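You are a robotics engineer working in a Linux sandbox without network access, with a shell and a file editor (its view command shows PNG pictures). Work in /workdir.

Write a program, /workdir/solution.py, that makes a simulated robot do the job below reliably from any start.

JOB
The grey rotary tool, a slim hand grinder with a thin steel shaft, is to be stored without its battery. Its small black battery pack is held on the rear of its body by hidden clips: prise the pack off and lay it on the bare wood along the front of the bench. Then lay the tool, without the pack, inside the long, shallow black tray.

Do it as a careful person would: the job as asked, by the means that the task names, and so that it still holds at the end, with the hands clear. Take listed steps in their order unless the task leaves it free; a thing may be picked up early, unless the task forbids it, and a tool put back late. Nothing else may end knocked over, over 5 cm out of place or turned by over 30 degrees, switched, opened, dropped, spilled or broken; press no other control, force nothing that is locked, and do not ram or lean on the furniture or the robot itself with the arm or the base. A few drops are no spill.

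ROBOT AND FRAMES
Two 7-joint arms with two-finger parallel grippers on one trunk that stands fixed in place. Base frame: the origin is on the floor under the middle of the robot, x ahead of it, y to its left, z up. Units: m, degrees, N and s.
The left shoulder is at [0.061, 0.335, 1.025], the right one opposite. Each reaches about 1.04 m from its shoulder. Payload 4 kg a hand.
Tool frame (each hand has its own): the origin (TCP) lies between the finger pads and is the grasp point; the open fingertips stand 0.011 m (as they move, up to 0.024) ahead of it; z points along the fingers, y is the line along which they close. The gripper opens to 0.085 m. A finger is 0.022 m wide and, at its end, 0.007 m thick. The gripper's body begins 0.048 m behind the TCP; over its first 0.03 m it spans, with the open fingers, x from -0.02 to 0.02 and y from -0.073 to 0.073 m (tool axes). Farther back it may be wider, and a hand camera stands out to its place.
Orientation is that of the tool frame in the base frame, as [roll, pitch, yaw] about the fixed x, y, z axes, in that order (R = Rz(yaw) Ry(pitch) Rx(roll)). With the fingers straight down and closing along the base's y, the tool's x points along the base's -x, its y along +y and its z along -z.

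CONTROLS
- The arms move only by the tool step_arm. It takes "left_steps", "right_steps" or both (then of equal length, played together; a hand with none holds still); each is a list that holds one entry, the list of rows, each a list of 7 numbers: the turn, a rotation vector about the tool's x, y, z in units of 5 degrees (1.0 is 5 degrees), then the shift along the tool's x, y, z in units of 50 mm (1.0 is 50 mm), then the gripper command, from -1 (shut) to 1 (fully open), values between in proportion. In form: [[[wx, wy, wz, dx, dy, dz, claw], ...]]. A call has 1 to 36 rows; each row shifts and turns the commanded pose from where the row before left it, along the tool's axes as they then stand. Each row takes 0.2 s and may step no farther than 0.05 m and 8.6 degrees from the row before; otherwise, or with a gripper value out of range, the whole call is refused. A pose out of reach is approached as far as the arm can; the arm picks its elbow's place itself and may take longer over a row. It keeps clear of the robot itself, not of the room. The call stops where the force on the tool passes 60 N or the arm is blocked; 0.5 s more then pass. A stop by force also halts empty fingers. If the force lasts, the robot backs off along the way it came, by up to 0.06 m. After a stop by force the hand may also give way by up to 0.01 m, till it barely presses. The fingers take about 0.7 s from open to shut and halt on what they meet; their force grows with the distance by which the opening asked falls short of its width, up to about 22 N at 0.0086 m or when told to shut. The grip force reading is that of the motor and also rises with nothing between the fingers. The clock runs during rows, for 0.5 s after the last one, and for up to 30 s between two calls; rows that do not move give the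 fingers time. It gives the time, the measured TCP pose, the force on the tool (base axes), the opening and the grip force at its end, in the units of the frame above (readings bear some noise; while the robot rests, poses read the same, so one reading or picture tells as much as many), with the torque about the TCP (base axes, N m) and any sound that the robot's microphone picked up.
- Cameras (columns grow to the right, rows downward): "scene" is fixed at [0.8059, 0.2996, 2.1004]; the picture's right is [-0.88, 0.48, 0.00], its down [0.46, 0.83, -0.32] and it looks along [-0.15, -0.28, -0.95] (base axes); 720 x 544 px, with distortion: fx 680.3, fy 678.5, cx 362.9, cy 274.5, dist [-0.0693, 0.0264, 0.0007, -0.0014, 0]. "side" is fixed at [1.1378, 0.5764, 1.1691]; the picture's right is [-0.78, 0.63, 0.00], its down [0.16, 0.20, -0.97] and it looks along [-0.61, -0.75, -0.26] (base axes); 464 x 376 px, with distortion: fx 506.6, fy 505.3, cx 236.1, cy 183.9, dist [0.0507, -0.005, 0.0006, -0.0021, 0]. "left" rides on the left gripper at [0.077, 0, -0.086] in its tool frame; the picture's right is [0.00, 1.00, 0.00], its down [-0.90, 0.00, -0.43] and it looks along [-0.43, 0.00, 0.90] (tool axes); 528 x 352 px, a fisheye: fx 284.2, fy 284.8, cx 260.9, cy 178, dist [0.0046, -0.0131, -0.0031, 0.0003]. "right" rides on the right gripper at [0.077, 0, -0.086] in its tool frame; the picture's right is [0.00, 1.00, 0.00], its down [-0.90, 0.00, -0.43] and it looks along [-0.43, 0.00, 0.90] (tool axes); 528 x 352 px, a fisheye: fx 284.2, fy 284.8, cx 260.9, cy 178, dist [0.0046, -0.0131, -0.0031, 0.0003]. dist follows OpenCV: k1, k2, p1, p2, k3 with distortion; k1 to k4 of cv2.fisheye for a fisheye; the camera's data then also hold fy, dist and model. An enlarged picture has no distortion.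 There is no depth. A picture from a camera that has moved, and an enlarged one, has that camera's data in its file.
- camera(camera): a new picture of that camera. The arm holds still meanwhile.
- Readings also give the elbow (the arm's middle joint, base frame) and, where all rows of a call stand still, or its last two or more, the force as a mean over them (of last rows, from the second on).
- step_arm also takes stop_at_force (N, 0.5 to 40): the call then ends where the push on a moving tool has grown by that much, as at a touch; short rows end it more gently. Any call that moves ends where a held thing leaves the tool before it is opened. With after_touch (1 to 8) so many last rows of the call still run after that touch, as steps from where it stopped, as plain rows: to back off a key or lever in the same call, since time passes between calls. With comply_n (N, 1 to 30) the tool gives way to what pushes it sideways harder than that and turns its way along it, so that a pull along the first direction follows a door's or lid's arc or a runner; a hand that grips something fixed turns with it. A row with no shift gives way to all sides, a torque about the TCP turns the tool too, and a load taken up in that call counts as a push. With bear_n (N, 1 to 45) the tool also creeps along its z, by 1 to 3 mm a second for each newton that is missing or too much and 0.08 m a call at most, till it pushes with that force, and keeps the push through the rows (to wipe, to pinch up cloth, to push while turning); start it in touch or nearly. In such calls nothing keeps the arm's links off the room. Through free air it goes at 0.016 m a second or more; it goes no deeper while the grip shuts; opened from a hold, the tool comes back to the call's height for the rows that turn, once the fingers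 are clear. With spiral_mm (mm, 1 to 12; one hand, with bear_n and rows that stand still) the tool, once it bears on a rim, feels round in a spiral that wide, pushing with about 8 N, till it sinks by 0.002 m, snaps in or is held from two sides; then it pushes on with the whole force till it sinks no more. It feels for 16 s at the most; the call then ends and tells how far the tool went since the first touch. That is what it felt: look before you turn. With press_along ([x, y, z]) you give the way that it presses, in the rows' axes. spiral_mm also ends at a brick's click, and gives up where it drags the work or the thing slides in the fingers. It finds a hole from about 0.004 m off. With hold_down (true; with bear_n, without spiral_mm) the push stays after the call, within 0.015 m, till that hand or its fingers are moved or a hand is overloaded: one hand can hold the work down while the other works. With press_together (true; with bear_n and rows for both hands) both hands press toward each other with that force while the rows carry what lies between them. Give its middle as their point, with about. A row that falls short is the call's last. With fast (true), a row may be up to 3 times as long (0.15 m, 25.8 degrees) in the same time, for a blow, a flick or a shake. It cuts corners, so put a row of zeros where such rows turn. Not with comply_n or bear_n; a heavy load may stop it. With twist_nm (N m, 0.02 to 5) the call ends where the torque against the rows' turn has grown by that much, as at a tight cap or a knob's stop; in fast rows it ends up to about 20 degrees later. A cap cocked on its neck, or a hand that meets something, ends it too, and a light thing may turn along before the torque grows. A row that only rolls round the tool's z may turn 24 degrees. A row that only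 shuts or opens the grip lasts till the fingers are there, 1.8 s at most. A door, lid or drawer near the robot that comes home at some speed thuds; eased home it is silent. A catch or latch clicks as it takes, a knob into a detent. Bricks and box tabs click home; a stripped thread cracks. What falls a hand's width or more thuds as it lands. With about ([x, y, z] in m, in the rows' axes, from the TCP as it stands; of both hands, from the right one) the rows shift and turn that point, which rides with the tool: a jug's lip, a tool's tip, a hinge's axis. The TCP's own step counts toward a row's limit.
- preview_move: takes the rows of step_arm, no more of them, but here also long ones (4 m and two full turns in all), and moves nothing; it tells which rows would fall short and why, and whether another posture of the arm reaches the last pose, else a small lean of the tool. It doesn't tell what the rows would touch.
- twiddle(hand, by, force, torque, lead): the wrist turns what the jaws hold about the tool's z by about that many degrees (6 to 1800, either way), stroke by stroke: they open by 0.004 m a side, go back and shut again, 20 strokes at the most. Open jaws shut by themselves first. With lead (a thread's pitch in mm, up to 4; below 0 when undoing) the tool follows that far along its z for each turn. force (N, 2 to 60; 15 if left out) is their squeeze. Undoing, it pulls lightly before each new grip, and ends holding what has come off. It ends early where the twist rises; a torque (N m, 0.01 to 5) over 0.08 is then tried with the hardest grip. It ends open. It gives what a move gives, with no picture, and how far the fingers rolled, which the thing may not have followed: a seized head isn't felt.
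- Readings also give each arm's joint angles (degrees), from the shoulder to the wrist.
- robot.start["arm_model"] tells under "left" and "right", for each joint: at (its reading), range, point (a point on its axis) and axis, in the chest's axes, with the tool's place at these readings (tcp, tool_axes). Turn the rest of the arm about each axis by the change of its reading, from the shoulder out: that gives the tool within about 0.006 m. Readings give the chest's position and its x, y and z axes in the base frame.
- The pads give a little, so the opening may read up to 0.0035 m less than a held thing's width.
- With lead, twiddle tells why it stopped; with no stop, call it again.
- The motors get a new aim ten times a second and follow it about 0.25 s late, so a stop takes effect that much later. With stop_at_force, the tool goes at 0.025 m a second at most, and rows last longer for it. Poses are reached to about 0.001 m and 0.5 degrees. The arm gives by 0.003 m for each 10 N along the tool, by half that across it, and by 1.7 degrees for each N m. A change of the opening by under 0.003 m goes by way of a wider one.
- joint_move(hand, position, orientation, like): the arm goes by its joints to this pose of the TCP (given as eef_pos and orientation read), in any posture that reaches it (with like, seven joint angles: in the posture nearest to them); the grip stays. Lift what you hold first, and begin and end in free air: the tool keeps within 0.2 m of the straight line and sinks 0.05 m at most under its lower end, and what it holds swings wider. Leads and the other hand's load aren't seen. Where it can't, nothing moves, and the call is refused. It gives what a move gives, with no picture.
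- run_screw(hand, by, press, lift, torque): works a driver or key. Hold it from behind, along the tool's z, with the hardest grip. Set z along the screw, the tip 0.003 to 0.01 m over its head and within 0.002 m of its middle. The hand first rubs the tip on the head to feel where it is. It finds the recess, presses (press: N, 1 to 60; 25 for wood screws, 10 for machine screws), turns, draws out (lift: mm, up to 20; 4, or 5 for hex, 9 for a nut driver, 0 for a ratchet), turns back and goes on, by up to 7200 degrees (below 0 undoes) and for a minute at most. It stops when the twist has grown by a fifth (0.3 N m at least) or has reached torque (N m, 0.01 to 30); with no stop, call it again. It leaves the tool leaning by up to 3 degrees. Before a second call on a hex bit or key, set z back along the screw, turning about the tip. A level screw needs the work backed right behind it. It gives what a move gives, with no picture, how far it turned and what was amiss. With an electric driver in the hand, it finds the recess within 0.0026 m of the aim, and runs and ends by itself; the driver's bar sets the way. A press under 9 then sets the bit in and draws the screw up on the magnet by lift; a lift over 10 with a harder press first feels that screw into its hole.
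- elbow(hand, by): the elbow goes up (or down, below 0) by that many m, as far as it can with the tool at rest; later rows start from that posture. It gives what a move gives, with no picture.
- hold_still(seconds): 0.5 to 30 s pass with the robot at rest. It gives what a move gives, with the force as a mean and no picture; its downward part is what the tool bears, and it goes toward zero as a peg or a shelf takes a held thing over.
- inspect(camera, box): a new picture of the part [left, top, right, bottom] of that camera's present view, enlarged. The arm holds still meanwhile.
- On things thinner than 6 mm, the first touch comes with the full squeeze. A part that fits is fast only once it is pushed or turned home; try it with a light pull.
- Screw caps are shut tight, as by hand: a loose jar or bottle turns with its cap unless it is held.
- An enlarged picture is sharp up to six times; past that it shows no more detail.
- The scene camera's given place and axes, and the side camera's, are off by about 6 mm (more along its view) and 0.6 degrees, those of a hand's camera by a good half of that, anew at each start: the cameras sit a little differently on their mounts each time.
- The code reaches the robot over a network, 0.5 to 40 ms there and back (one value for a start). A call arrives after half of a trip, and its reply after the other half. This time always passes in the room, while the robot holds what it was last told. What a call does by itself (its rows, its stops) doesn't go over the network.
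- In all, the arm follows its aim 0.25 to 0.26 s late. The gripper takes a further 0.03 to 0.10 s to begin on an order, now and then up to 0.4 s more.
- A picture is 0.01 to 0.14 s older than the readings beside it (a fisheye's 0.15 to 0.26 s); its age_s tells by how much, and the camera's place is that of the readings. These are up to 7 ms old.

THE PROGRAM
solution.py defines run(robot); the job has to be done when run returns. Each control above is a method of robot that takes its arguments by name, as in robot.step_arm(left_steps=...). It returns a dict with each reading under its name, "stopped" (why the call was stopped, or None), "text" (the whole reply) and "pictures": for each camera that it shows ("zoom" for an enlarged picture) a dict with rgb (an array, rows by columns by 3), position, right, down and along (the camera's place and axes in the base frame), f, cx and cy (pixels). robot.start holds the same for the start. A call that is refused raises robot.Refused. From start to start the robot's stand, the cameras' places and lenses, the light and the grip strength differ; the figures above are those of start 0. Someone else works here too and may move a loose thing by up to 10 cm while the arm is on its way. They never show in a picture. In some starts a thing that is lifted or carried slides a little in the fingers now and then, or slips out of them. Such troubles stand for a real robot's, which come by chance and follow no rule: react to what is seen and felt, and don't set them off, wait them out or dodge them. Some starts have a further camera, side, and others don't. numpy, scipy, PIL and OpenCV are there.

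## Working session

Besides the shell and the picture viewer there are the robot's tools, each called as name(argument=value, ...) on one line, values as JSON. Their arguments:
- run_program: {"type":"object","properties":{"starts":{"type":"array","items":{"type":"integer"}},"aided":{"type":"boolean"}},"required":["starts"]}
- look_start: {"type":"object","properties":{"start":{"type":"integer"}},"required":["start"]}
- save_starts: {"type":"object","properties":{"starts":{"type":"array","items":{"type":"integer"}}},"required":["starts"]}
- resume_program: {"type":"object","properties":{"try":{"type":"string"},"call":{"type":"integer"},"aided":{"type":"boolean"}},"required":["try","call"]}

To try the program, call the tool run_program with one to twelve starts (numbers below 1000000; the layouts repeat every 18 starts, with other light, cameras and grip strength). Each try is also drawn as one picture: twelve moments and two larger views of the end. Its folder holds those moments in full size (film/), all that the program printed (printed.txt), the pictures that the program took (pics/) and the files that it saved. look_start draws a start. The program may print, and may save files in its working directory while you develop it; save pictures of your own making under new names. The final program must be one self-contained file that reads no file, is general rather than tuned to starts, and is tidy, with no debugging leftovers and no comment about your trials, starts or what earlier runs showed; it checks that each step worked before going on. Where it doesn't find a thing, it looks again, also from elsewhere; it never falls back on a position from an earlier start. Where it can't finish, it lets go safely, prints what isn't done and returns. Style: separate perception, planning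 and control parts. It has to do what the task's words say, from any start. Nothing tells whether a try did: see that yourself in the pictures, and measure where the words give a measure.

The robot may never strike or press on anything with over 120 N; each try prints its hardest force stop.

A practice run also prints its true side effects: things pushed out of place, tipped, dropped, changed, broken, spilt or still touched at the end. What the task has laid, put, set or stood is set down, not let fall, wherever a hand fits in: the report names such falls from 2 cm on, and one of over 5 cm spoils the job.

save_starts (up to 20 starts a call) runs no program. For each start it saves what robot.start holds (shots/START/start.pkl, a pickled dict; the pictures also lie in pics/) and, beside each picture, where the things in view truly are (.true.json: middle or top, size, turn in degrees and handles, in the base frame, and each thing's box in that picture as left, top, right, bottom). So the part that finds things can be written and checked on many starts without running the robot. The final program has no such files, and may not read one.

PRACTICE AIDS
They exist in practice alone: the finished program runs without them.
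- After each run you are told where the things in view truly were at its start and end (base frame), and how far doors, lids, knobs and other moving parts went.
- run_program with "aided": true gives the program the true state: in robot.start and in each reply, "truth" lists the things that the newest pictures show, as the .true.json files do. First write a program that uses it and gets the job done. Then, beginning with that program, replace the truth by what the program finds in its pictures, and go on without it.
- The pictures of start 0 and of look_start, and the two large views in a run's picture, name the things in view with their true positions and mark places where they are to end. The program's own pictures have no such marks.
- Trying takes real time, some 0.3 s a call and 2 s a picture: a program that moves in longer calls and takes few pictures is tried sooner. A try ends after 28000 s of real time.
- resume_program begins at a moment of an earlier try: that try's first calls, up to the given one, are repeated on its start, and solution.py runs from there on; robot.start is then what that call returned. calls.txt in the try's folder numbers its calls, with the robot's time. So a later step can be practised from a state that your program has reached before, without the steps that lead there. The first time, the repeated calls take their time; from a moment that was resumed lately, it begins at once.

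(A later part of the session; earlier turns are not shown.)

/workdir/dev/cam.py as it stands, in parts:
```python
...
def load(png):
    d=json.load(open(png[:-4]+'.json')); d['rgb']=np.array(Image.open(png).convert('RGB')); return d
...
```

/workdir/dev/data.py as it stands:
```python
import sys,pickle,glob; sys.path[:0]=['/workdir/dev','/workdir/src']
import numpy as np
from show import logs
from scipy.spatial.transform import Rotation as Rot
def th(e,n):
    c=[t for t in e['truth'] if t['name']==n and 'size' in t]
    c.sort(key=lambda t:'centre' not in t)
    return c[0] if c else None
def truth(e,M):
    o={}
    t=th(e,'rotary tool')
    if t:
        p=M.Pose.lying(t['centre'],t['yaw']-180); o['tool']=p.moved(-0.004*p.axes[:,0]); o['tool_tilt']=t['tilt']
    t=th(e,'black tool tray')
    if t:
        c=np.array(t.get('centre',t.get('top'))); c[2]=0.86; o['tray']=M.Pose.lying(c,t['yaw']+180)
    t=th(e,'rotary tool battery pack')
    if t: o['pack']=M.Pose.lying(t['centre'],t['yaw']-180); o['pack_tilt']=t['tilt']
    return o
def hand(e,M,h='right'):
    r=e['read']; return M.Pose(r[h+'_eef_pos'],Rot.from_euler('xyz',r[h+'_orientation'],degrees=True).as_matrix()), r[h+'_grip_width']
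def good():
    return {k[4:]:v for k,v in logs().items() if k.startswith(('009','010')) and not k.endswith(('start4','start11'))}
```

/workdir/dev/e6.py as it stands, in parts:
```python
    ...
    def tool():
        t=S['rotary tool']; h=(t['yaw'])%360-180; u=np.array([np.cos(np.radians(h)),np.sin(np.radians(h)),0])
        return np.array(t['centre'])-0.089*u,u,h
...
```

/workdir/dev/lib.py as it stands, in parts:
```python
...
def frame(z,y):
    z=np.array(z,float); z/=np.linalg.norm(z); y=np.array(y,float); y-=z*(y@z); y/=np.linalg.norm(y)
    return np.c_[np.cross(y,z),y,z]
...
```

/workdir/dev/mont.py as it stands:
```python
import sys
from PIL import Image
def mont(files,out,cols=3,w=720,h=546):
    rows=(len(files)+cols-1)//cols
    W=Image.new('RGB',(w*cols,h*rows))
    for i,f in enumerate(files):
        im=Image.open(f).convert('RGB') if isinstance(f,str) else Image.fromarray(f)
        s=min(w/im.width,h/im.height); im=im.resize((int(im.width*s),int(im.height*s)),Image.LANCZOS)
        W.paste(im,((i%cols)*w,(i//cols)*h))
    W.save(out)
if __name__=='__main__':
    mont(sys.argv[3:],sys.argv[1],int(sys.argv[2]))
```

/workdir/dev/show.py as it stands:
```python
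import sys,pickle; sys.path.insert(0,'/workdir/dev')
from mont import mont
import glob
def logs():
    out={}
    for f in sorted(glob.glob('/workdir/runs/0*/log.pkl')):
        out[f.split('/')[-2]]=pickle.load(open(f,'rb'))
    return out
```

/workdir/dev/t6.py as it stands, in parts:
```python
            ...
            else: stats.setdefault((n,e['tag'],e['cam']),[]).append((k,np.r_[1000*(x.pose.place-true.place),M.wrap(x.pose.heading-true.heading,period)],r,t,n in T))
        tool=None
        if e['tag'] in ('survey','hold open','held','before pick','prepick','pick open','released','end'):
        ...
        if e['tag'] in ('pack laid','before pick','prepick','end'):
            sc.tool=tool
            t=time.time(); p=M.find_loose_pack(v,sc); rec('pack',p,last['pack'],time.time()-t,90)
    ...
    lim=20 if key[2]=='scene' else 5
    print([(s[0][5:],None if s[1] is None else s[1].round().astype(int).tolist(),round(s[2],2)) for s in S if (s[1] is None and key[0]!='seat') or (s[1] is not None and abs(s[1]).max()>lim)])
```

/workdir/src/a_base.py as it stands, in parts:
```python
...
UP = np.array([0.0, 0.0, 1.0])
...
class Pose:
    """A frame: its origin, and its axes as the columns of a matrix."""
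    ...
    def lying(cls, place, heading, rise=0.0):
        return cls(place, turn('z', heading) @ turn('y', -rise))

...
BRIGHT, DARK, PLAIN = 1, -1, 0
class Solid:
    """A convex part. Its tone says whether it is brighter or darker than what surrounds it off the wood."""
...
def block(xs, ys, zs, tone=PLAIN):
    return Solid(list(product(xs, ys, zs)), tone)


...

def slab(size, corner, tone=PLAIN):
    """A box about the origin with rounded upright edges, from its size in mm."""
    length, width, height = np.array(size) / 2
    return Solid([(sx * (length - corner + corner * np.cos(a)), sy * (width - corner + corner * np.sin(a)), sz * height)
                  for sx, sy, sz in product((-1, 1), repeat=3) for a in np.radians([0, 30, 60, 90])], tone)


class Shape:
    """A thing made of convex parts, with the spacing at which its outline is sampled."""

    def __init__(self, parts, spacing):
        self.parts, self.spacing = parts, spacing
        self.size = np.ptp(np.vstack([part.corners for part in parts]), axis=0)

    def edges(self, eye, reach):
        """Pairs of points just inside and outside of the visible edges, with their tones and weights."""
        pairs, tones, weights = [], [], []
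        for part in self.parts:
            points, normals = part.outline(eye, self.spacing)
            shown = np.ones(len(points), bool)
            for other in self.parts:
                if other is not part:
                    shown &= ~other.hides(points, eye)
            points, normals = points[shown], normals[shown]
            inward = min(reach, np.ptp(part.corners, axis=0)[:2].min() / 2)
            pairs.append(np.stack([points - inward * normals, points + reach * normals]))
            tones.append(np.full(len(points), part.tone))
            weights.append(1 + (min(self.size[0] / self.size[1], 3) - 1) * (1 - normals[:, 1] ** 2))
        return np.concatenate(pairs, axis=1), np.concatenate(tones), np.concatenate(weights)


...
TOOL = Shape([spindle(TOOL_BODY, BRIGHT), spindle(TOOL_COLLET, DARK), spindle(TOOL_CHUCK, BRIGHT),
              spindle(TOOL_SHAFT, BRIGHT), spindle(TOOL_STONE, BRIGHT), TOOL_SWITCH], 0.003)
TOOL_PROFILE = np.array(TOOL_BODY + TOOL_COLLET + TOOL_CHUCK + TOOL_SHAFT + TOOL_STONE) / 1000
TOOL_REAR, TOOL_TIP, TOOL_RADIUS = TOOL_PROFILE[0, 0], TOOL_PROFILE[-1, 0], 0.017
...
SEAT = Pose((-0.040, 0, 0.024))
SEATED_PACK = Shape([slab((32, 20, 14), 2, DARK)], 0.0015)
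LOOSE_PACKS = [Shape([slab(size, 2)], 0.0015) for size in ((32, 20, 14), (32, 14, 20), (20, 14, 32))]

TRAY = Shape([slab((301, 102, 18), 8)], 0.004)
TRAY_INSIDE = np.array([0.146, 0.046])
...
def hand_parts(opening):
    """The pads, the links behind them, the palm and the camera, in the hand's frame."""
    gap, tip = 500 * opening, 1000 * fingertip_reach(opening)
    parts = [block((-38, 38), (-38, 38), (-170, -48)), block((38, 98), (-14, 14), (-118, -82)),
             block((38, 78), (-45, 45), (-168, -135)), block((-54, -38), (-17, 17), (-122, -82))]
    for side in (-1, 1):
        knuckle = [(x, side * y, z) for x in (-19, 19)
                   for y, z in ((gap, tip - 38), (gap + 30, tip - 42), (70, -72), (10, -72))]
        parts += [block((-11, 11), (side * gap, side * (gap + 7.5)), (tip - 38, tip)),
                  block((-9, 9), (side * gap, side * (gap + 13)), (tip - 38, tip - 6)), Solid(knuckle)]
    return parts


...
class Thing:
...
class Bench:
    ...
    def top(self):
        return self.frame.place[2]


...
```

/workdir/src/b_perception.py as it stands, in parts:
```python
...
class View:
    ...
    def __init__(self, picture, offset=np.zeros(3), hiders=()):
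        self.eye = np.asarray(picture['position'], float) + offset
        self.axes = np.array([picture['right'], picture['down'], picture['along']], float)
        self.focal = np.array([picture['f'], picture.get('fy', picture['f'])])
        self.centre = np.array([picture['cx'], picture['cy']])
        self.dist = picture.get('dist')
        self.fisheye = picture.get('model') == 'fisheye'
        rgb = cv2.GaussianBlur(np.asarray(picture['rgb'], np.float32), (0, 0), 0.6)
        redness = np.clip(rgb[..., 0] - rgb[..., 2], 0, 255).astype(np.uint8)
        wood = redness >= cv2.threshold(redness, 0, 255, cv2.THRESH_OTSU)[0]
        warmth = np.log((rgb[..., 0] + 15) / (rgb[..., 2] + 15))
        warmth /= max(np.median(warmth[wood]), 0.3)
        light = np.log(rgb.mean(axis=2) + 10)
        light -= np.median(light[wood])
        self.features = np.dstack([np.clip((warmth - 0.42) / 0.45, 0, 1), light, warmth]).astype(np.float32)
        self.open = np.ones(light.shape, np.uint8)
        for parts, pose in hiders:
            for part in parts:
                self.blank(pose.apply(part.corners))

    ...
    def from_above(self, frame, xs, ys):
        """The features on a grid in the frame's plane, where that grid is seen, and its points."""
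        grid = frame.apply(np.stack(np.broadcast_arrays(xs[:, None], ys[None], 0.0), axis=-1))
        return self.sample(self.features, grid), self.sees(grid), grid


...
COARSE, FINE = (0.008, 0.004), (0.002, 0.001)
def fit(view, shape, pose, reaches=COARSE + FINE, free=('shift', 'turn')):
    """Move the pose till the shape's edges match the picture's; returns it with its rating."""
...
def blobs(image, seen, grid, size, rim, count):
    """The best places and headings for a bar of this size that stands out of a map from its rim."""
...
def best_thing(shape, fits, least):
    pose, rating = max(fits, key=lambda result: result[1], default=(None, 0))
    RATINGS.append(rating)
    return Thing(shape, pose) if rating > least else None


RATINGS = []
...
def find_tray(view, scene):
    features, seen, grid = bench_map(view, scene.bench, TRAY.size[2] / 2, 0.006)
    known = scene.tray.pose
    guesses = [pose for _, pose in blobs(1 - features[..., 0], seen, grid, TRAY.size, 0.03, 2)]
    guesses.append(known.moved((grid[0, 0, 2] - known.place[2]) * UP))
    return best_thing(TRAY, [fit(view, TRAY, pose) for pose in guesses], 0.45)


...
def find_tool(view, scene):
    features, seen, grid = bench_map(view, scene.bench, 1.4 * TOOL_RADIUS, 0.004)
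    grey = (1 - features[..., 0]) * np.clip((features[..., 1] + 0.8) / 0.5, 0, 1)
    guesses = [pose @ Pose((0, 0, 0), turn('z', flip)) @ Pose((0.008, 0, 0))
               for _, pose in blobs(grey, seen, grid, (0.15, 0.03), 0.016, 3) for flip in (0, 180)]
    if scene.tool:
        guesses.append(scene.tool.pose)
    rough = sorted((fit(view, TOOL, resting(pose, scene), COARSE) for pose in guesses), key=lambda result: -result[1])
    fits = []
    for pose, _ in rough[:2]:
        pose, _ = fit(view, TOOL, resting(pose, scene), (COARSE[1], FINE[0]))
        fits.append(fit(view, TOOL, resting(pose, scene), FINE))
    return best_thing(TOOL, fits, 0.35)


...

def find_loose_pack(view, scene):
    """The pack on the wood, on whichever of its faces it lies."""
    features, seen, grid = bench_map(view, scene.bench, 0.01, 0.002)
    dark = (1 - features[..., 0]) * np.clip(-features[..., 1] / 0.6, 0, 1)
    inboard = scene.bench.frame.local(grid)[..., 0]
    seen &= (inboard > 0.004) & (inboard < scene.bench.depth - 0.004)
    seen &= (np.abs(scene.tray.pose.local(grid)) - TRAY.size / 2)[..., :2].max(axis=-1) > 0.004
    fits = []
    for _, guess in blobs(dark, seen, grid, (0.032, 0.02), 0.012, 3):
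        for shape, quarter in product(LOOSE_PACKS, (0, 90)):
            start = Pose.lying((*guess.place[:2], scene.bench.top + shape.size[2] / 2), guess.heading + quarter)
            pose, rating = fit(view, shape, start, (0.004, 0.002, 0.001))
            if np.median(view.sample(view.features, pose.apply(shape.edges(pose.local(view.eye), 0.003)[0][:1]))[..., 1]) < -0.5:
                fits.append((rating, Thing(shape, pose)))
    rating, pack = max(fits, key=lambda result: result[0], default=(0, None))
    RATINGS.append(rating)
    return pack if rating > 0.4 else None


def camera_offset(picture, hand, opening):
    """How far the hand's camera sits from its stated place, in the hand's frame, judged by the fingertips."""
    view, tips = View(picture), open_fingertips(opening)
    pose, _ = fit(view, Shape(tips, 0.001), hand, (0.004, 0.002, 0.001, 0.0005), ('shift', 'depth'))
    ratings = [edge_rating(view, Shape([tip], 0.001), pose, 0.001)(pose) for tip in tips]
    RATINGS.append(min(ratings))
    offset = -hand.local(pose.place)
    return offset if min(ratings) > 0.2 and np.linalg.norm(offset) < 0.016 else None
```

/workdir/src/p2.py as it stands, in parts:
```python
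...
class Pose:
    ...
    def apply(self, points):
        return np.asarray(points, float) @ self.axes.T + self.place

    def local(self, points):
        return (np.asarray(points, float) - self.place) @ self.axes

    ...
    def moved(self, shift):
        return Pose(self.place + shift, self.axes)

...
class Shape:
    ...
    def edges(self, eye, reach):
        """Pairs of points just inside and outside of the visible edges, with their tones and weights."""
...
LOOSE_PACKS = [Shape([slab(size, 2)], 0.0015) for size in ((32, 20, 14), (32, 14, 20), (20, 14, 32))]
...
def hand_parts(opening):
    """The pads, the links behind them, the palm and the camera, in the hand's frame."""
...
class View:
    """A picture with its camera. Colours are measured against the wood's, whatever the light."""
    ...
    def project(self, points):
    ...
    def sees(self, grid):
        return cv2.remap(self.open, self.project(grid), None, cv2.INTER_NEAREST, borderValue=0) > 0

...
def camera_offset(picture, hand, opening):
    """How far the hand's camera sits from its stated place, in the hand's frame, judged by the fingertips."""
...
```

```bash
cd /workdir/dev && cat > viz.py <<'E'
import cv2,numpy as np
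def overlay(M,pic,v,items,z=4,crop=None,feat=None):
    src=pic['rgb'] if feat is None else np.dstack([np.clip(feat,0,1)*255]*3).astype(np.uint8)
    im=cv2.resize(np.ascontiguousarray(src),None,fx=z,fy=z,interpolation=cv2.INTER_CUBIC)
    for shape,pose in items:
        pr,t,w=shape.edges(pose.local(v.eye),1e-5)
        P=pose.apply(pr[:1]); ok=v.sees(P)[0]
        for p,s in zip(v.project(P)[0],ok):
            if np.abs(p).max()<3000: cv2.circle(im,tuple(((p+0.5)*z-0.5).round().astype(int)),max(1,z//3),(0,255,0) if s else (255,0,0),-1)
    if crop: im=im[max(0,crop[1])*z:crop[3]*z,max(0,crop[0])*z:crop[2]*z]
    return im
E
cat > t7.py <<'E'
from data import *
import p2 as M
from viz import overlay
from mont import mont
G=good(); ims=[]
def view(k,tag,cam='right'):
    l=G[k]; e=[e for e in l if e['tag']=='survey'][0]; H,w=hand(e,M); off=M.camera_offset(e['pic'],H,w)
    e=[e for e in l if e['tag']==tag and e['cam']==cam][-1]; H,w=hand(e,M)
    return e,(M.View(e['pic'],H.axes@off,[(M.hand_parts(w),H)]) if cam=='right' else M.View(e['pic']))
for k,tag,cam in (('start2','pack laid','right'),('start7','pack laid','right'),('start2','prepick','right'),('start10','before pick','scene')):
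    e,v=view(k,tag,cam); T=truth(e,M); c=v.project(T['pack'].place).astype(int); r=45 if cam=='right' else 22
    cr=(c[0]-r,c[1]-r,c[0]+r,c[1]+r)
    ims+=[overlay(M,e['pic'],v,[(M.LOOSE_PACKS[0],T['pack'])],5,cr)]
    ims+=[overlay(M,e['pic'],v,[],5,cr,v.features[...,0])]
mont(ims,'/tmp/a.png',8,240,240)
ims=[]
for k,tag in (('start2','survey'),('start5','released'),('start2','hover'),('start2','released')):
    e,v=view(k,tag); T=truth(e,M)
    im=overlay(M,e['pic'],v,[(M.TRAY,T['tray'].moved([0,0,0.009]))],3); m=cv2.resize(v.open,None,fx=3,fy=3)==0 if (cv2:=__import__('cv2')) else 0
    im[m]=im[m]//2+np.array([0,0,90],np.uint8); ims.append(im)
mont(ims,'/tmp/b.png',2,900,600)
E
python t7.py
```

```text
(no output)
```

View /tmp/a.png

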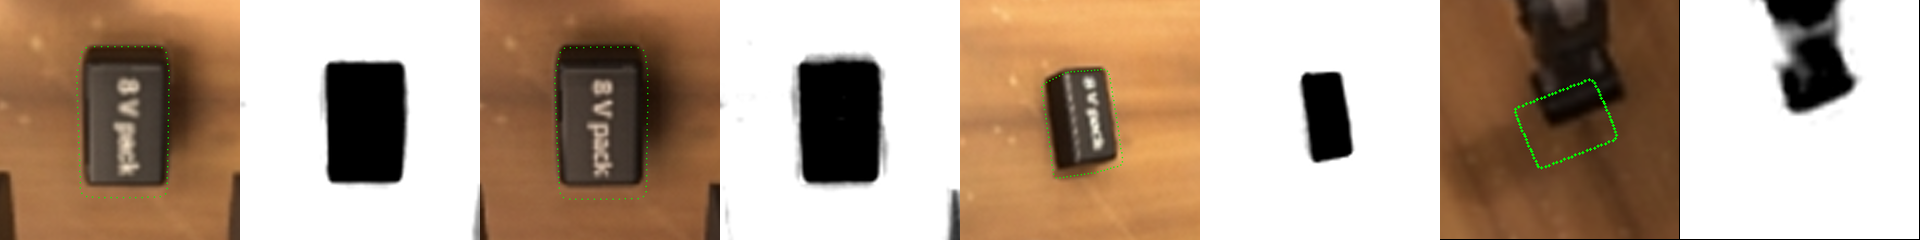

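View /tmp/b.png

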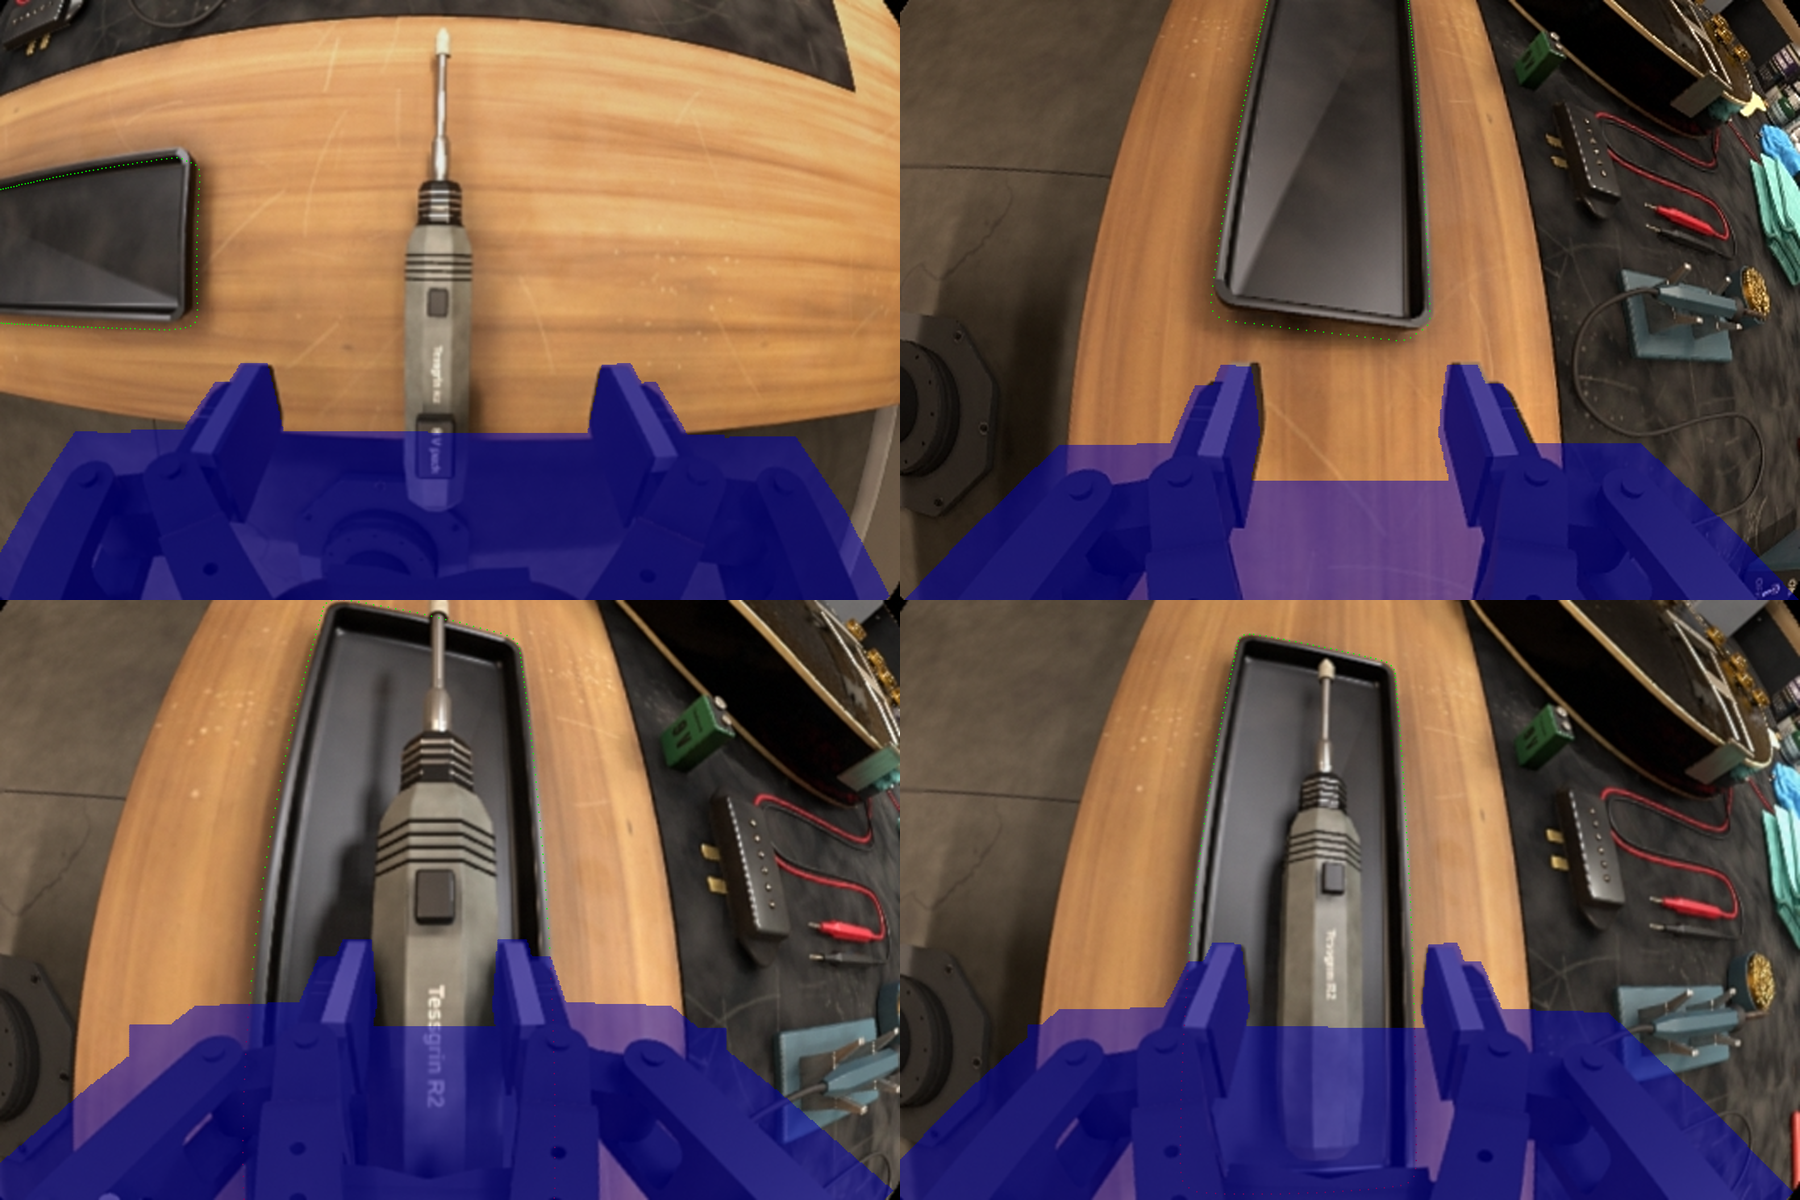

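```bash
cd /workdir && python - <<'E'
s=open('src/a_base.py').read()
i=s.index('def slab('); j=s.index('class Shape:')
s=s[:i]+'''def slab(size, corner, bevels, tone=PLAIN):
    """A box about the origin with rounded upright edges; the bevels set in its bottom and top. All in mm."""
    length, width, height = np.array(size) / 2
    levels = [(-height, bevels[0]), (-height + 3 * bevels[0], 0), (height - bevels[1], 0), (height, bevels[1])]
    return Solid([(sx * (length - inset - corner * (1 - np.cos(a))), sy * (width - inset - corner * (1 - np.sin(a))), z)
                  for sx, sy in product((-1, 1), repeat=2) for z, inset in levels
                  for a in np.radians([0, 30, 60, 90])], tone)


'''+s[j:]
s=s.replace("slab((32, 20, 14), 2, DARK)","slab((32, 20, 14), 1.5, (1, 1), DARK)").replace("slab(size, 2)], 0.0015) for size in","slab(size, 1.5, (1, 1), DARK)], 0.0015)\n               for size in").replace("slab((301, 102, 18), 8)","slab((301, 102, 18), 8, (5, 0.5))")
s=s.replace("parts = [block((-38, 38), (-38, 38), (-170, -48)), block((38, 98), (-14, 14), (-118, -82)),\n","parts = [block((-20, 20), (-38, 38), (-80, -48)), block((-38, 38), (-38, 38), (-170, -80)),\n             block((38, 98), (-14, 14), (-118, -82)),\n")
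s=s.replace("for y, z in ((gap, tip - 38), (gap + 30, tip - 42), (70, -72), (10, -72))]","for y, z in ((gap + 2, tip - 40), (gap + 28, tip - 42), (70, -72), (14, -72))]")
open('src/a_base.py','w').write(s)
s=open('src/b_perception.py').read()
s=s.replace("        self.features = np.dstack([np.clip((warmth - 0.42) / 0.45, 0, 1), light, warmth]).astype(np.float32)\n","        wood = np.clip((warmth - 0.42) / 0.45, 0, 1) * np.clip((light + 1.5) / 0.7, 0, 1)\n        self.features = np.dstack([wood, light, warmth]).astype(np.float32)\n")
i=s.index('def find_loose_pack'); j=s.index('def camera_offset')
s=s[:i]+'''def find_loose_pack(view, scene):
    """The pack on the wood, on whichever of its faces it lies."""
    features, seen, grid = view.from_above(scene.bench.frame.moved(0.01 * UP),
                                           np.arange(0.002, scene.bench.depth, 0.003), np.arange(-0.8, 0.8, 0.003))
    dark = (1 - features[..., 0]) * np.clip(-features[..., 1] / 0.6, 0, 1)
    seen &= (distance_to_tray(grid, scene.tray) > 0.004) & (distance_to_tool(grid, scene.tool) > 0.004)
    fits = []
    for _, guess in blobs(dark, seen, grid, (0.032, 0.02), 0.012, 3):
        for shape, quarter in product(LOOSE_PACKS, (0, 90)):
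            start = Pose.lying((*guess.place[:2], scene.bench.top + shape.size[2] / 2), guess.heading + quarter)
            fits.append((shape, *fit(view, shape, start, (0.004,))))
    fits.sort(key=lambda result: -result[2])
    fits = [(shape, *fit(view, shape, pose, FINE)) for shape, pose, _ in fits[:6]]
    shape, pose, rating = max(fits, key=lambda result: result[2], default=(None, None, 0))
    RATINGS.append(rating)
    return Thing(shape, pose) if rating > 0.5 and distance_to_tool(pose.place, scene.tool) > 0.002 else None


'''+s[j:]
s=s.replace("    return best_thing(TRAY, [fit(view, TRAY, pose) for pose in guesses], 0.45)","""    fits = [fit(view, TRAY, pose) for pose in guesses]
    return best_thing(TRAY, [(pose, rating) for pose, rating in fits
                             if 0 < scene.bench.frame.local(pose.place)[0] < scene.bench.depth], 0.45)""").replace("best_thing(TOOL, fits, 0.35)","best_thing(TOOL, fits, 0.45)")
open('src/b_perception.py','w').write(s)
open('src/a_base.py','a').write('''def distance_to_tray(points, tray):
    """The distance from the tray's outside as seen from above; below zero within it."""
    return (np.abs(tray.pose.local(points)) - TRAY.size / 2)[..., :2].max(axis=-1)


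def distance_to_tool(points, tool):
    """The distance from the tool's outline as seen from above; below zero within it."""
    if tool is None:
        return np.full(np.shape(points)[:-1], np.inf)
    x, y, _ = np.moveaxis(Pose.lying(tool.pose.place, tool.pose.heading).local(points), -1, 0)
    return np.hypot(x - np.clip(x, TOOL_REAR, TOOL_TIP), y) - np.interp(x, *TOOL_PROFILE.T)


''')
E
cat src/a_base.py src/b_perception.py > src/p2.py; cd dev; sed -i "s/round(s\[2\],2))/float(round(s[2],2)))/; s/^        tool=None$/        tool=None; sc.tool=M.Thing(M.TOOL,last['tool'].moved([0.005,0.004,0]))/; s/^            sc.tool=tool$/            sc.tool=tool or sc.tool/" t6.py; python t6.py | grep -v ^start
```

```text
('pack', 'before pick', 'scene') n 10 found 10 t 0.7 r 0.69..0.90 med [ 47.8 -57.8   1.5   2.5] mad [ 86.8  65.3   2.3   6.3] [('1', [110, -58, 3, 0], 0.87), ('3', [41, -109, 0, 26], 0.7), ('5', [138, -213, 6, -18], 0.83), ('6', [114, -43, 0, -2], 0.87), ('7', [54, -102, 3, 12], 0.76), ('8', [72, -87, 3, 5], 0.72), ('9', [-43, -57, 9, -2], 0.69)]
('pack', 'end', 'scene') n 10 found 10 t 0.7 r 0.62..0.90 med [ 0.6 -4.2  0.0  0.9] mad [ 8.5  7.1  0.0  0.9] [('2', [76, 653, 3, 14], 0.62)]
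('pack', 'pack laid', 'right') n 10 found 10 t 0.7 r 0.73..0.83 med [ 1.2  0.2  0.0  0.1] mad [ 0.9  0.6  0.0  0.7] []
('pack', 'prepick', 'right') n 13 found 10 t 0.6 r 0.38..0.91 med [ 1.4  1.2  0.0  0.1] mad [ 1.2  0.9  0.0  0.6] [('0', None, 0.38), ('3', None, 0.43), ('5', None, 0.48), ('7', [95, 655, 0, -12], 0.76)]
('seat', 'before pick', 'scene') n 10 found 0 t 0.0 r 0.21..0.26 []
('seat', 'end', 'scene') n 10 found 0 t 0.0 r 0.04..0.30 []
('seat', 'held', 'right') n 10 found 10 t 0.0 r 0.51..0.84 med [ 1.0  0.5  0.0 -0.6] mad [ 0.6  0.6  0.0  0.8] []
('seat', 'hold open', 'right') n 10 found 9 t 0.0 r 0.00..0.72 med [ 0.9  0.2  0.0 -0.2] mad [ 0.5  0.2  0.0  0.8] []
('seat', 'pick open', 'right') n 10 found 0 t 0.0 r 0.00..0.42 []
('seat', 'prepick', 'right') n 13 found 1 t 0.0 r 0.21..0.44 med [  0.4  89.2  34.0  22.3] mad [ 0.0  0.0  0.0  0.0] [('7', [0, 89, 34, 22], 0.31)]
('seat', 'released', 'right') n 6 found 0 t 0.0 r 0.00..0.11 []
('seat', 'survey', 'right') n 10 found 9 t 0.0 r 0.15..0.77 med [ 1.7  0.2  0.0 -0.6] mad [ 0.6  0.7  0.0  1.2] [('1', [5, 3, 0, -1], 0.75)]
('tool', 'before pick', 'scene') n 10 found 10 t 0.7 r 0.64..0.72 med [-1.1 -5.2  0.0  0.3] mad [ 5.8  5.2  0.0  0.6] []
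('tool', 'end', 'scene') n 10 found 10 t 0.7 r 0.65..0.82 med [-0.9 -5.0 -0.9  0.1] mad [ 6.8  3.0  0.2  0.7] []
('tool', 'held', 'right') n 10 found 10 t 0.7 r 0.56..0.66 med [ 1.1  0.7  0.0  0.2] mad [ 0.9  0.6  0.0  0.4] []
('tool', 'hold open', 'right') n 10 found 10 t 0.7 r 0.63..0.70 med [ 1.1  0.4  0.0 -0.1] mad [ 0.4  0.4  0.0  0.2] []
('tool', 'pick open', 'right') n 10 found 10 t 0.7 r 0.62..0.70 med [ 1.8  0.6  0.0  0.3] mad [ 0.5  0.4  0.0  0.5] []
('tool', 'prepick', 'right') n 13 found 13 t 0.7 r 0.48..0.69 med [ 1.7  0.5  0.0  0.2] mad [ 0.7  1.7  0.0  0.6] [('7', [-7, 22, 0, -7], 0.64)]
('tool', 'released', 'right') n 10 found 6 t 0.7 r 0.27..0.68 med [-0.2  1.9 -1.0  0.1] mad [ 0.7  1.5  0.0  0.4] [('5', None, 0.28), ('6', None, 0.36), ('8', None, 0.42), ('9', None, 0.27)]
('tool', 'survey', 'right') n 10 found 10 t 0.7 r 0.65..0.70 med [ 2.2  0.5  0.0 -0.3] mad [ 1.5  1.5  0.0  0.5] [('1', [5, 3, 0, -1], 0.68)]
('tray', 'end', 'scene') n 10 found 10 t 0.3 r 0.51..0.75 med [-1.1 -5.3  0.0  0.2] mad [ 6.0  3.1  0.0  0.3] []
('tray', 'hover', 'right') n 10 found 7 t 0.3 r 0.38..0.60 med [-0.9  3.3  0.0 -0.4] mad [ 1.4  3.2  0.0  0.3] [('1', [0, 5, 0, 0], 0.48), ('5', None, 0.38), ('6', None, 0.42), ('9', None, 0.4)]
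('tray', 'hover', 'scene') n 10 found 7 t 0.3 r 0.37..0.74 med [-1.4 -4.0  0.0  0.4] mad [ 8.3  7.8  0.0  0.1] [('1', None, 0.37), ('3', None, 0.42), ('7', None, 0.45)]
('tray', 'released', 'right') n 10 found 10 t 0.3 r 0.50..0.62 med [ 0.1  0.8  0.0  0.1] mad [ 2.0  1.9  0.0  0.3] [('7', [2, 6, 0, 0], 0.51)]
('tray', 'survey', 'right') n 10 found 10 t 0.3 r 0.53..0.69 med [ 4.3 -1.8  0.0 -0.3] mad [ 4.6  2.4  0.0  0.7] [('0', [5, -4, 0, -1], 0.67), ('1', [8, 0, 0, -1], 0.53), ('2', [7, -1, 0, -1], 0.62), ('8', [8, -4, 0, -1], 0.67)]
```

```bash
cd /workdir/dev && cat > t8.py <<'E'
from data import *
import p2 as M, cv2
from viz import overlay
from mont import mont
G=good(); ims=[]
def view(k,tag,cam='right'):
    l=G[k]; e=[e for e in l if e['tag']=='survey'][0]; H,w=hand(e,M); off=M.camera_offset(e['pic'],H,w)
    e=[e for e in l if e['tag']==tag and e['cam']==cam][-1]; H,w=hand(e,M)
    return e,(M.View(e['pic'],H.axes@off,[(M.hand_parts(w),H)]) if cam=='right' else M.View(e['pic']))
if __name__=='__main__':
  for k,tag,cr in (('start1','hover',(140,0,340,130)),('start5','released',(165,80,365,210)),('start2','survey',(0,70,200,200))):
    e,v=view(k,tag); T=truth(e,M)
    p,r=M.fit(v,M.TRAY,T['tray'].moved([0,0,0.009])); print(r,(p.place-T['tray'].place)*1000)
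    ims+=[overlay(M,e['pic'],v,[(M.TRAY,p)],4,cr),overlay(M,e['pic'],v,[],4,cr,v.features[...,0])]
  mont(ims,'/tmp/b.png',2,720,468)
E
python t8.py
```

```text
0.4763474693765317 [0.1176946  5.50333803 9.        ]
0.538578803152218 [1.01546598 1.2418701  9.        ]
0.6173348400708861 [ 7.06899785 -1.4808775   9.        ]
```

View /tmp/b.png

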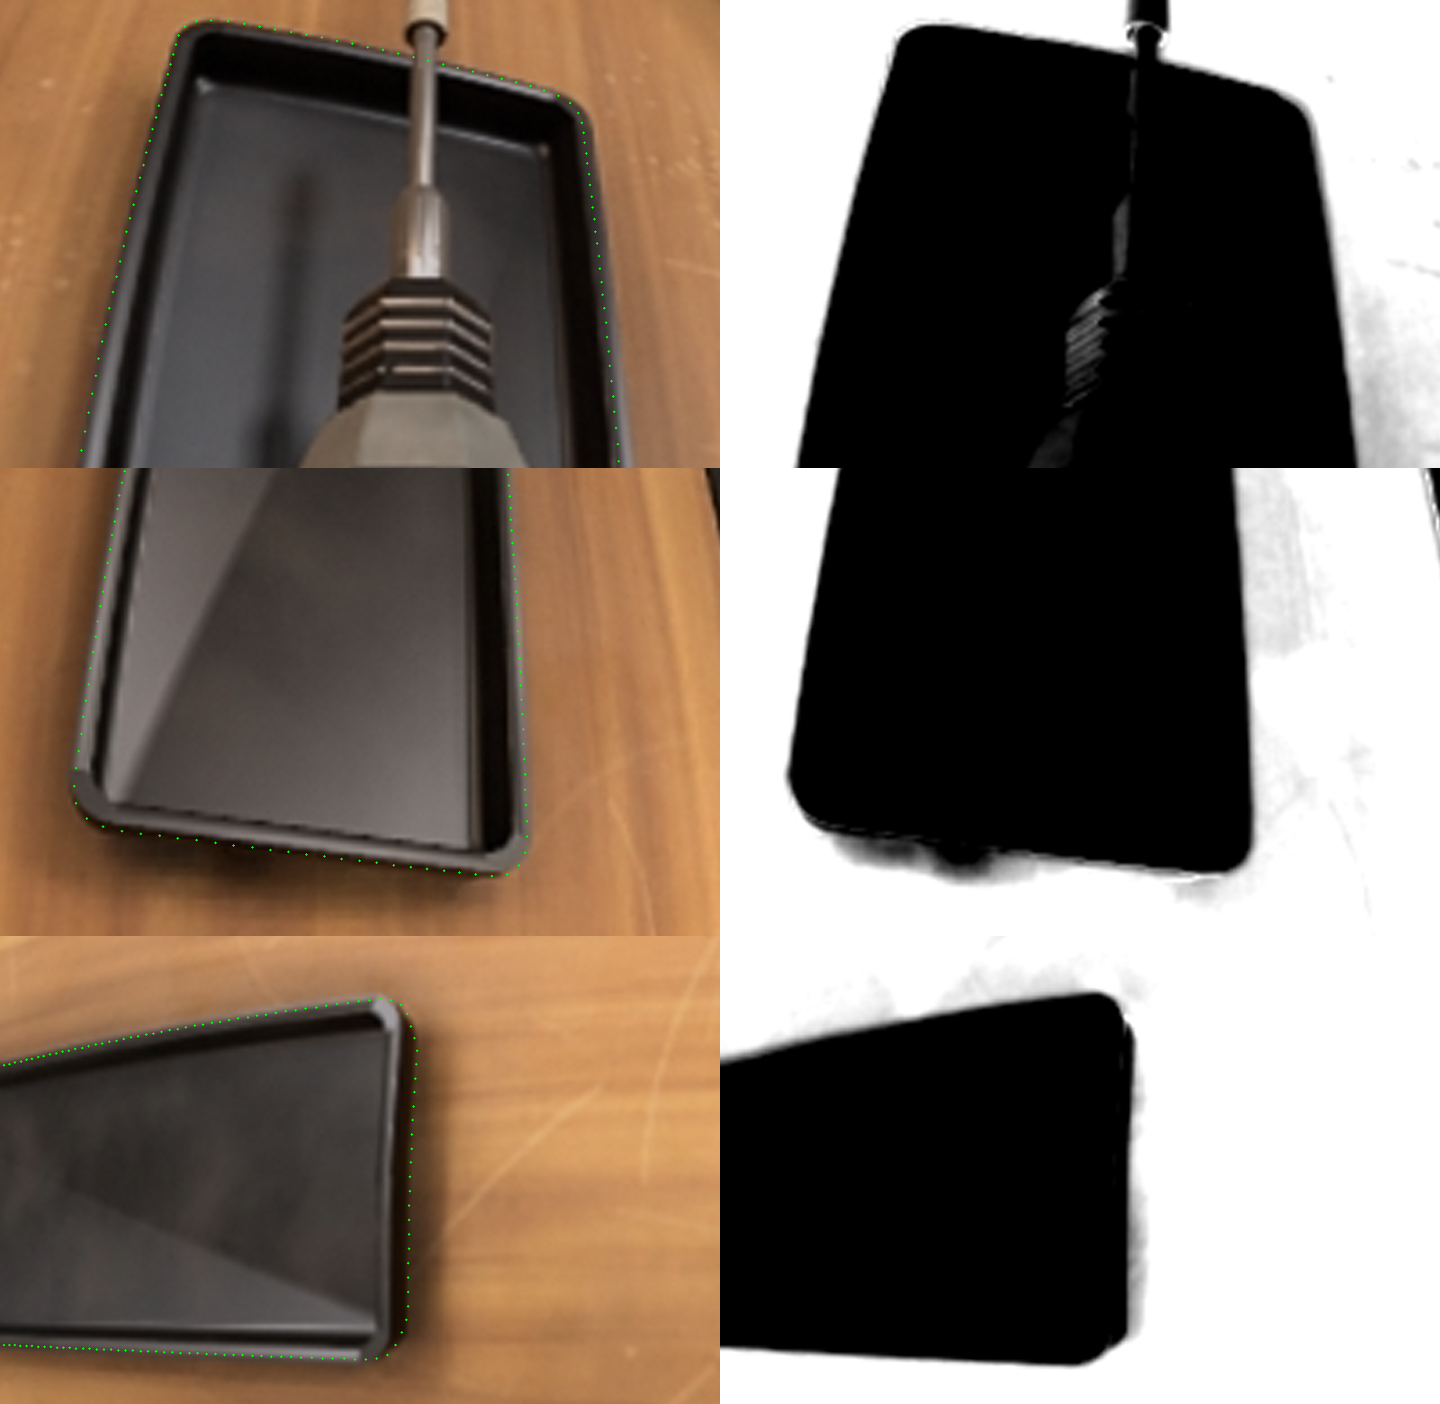

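```bash
cd /workdir/dev && python - <<'E'
from data import *
for i in range(18):
    s=pickle.load(open(f'/workdir/shots/{i}/start.pkl','rb'))
    print(i,np.round(s['left_eef_pos'],2),np.round(s['left_orientation']),round(s['left_joint angles'][6]),np.round(s['right_eef_pos'],2),np.round(s['right_orientation']),round(s['right_joint angles'][6]),s['chest position'])
for k,l in list(good().items())[:5]:
    e=[e for e in l if e['tag']=='held'][0]; print(k,e['read']['left_joint angles'],e['read']['left_elbow'],e['read']['right_joint angles'])
E
grep -h -m2 -i "preview\|fall short" /workdir/runs/00[2-8]*/printed.txt | cut -c1-400 | head -5
```

```text
0 [0.45 0.11 1.08] [-180.    0.  180.] 142 [ 0.41 -0.21  1.14] [ 180.    0. -180.] 145 [-0.0001, -0.0001, 1.0249]
1 [0.44 0.13 1.09] [180.   0. 180.] 143 [ 0.47 -0.28  1.1 ] [-180.    0.  180.] 144 [-0.0, 0.0001, 1.0249]
2 [0.36 0.09 1.15] [-180.    0. -180.] 142 [ 0.43 -0.17  1.09] [-180.    0.  180.] 142 [-0.0002, 0.0001, 1.0248]
3 [0.45 0.11 1.1 ] [ 180.    0. -180.] 143 [ 0.42 -0.2   1.1 ] [180.   0. 180.] 138 [-0.0001, -0.0, 1.0249]
4 [0.36 0.12 1.18] [ 180.    0. -180.] 144 [ 0.3  -0.59  1.18] [-180.    0.  180.] -130 [0.0001, 0.0001, 1.0247]
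5 [0.44 0.13 1.13] [ 180.    0. -180.] 146 [ 0.43 -0.17  1.08] [-180.    0. -180.] 142 [0.0001, 0.0001, 1.0248]
6 [0.44 0.14 1.09] [-180.    0. -180.] 143 [ 0.4  -0.24  1.13] [ 180.    0. -180.] 137 [0.0001, 0.0001, 1.0248]
7 [0.36 0.11 1.15] [-180.    0. -180.] 144 [ 0.35 -0.15  1.17] [-180.    0.  180.] 148 [0.0, -0.0001, 1.0247]
8 [0.43 0.17 1.13] [180.   0. 180.] 149 [ 0.41 -0.21  1.11] [180.   0. 180.] 146 [-0.0001, -0.0001, 1.0248]
9 [0.44 0.14 1.14] [180.   0. 180.] 146 [ 0.46 -0.28  1.1 ] [-180.    0. -180.] 144 [0.0, 0.0001, 1.0248]
10 [0.44 0.12 1.07] [ 180.    0. -180.] 139 [ 0.41 -0.21  1.15] [180.   0. 180.] 150 [0.0001, -0.0002, 1.0249]
11 [0.44 0.15 1.12] [-180.    0. -180.] 148 [ 0.3  -0.59  1.16] [ 180.    0. -180.] -132 [0.0001, -0.0, 1.0249]
12 [0.43 0.17 1.08] [ 180.    0. -180.] 142 [ 0.39 -0.25  1.12] [180.   0. 180.] 142 [-0.0002, 0.0, 1.0248]
13 [0.45 0.11 1.1 ] [ 180.    0. -180.] 143 [ 0.43 -0.17  1.15] [ 180.    0. -180.] 149 [-0.0, -0.0002, 1.0247]
14 [0.44 0.13 1.1 ] [180.   0. 180.] 142 [ 0.4  -0.23  1.14] [-180.    0. -180.] 136 [0.0001, -0.0001, 1.0248]
15 [0.42 0.18 1.14] [-180.    0.  180.] 149 [ 0.4  -0.23  1.13] [-180.    0.  180.] 140 [0.0001, 0.0002, 1.0247]
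16 [0.34 0.15 1.17] [180.   0. 180.] 148 [ 0.42 -0.19  1.15] [180.   0. 180.] 151 [0.0, 0.0001, 1.0249]
17 [0.36 0.1  1.18] [-180.    0. -180.] 142 [ 0.42 -0.2   1.15] [ 180.    0. -180.] 150 [-0.0, -0.0001, 1.0249]
start0 [55.2, 67.6, -4.6, 62.1, 97.6, 55.0, 55.1] [0.2866, 0.016, 1.1853] [6.7, 40.7, -13.9, 58.0, 16.8, 61.5, -20.8]
start1 [52.1, 65.6, -8.2, 67.2, 102.6, 56.1, 52.3] [0.2987, 0.032, 1.2005] [9.5, 43.5, -19.3, 53.5, 23.1, 65.0, -27.2]
start10 [53.4, 63.7, -13.1, 74.4, 105.4, 63.2, 47.2] [0.2881, 0.0322, 1.2121] [16.1, 34.6, -6.0, 67.9, 13.4, 57.2, -25.4]
start2 [61.3, 62.6, 2.0, 74.6, 96.4, 54.1, 45.6] [0.2444, 0.0047, 1.2158] [17.0, 34.5, -3.8, 67.9, 11.2, 56.8, -23.7]
start3 [53.3, 67.8, -9.1, 61.9, 100.5, 57.3, 55.8] [0.2971, 0.0197, 1.1843] [5.6, 40.9, -15.3, 57.6, 17.6, 61.8, -21.1]
{'stopped': None, 'text': 'right hand would fall short: row 1 (row 1: joint 7 at its end (1 is at the shoulder); short by 0.002 m and 165.0 degrees; another posture of the arm reaches the last pose)', 'right hand would fall short': 'row 1 (row 1: joint 7 at its end (1 is at the shoulder); short by 0.002 m and 165.0 degrees; another posture of the arm reaches the last pose)', 'truth': [{'name': 'ro
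```

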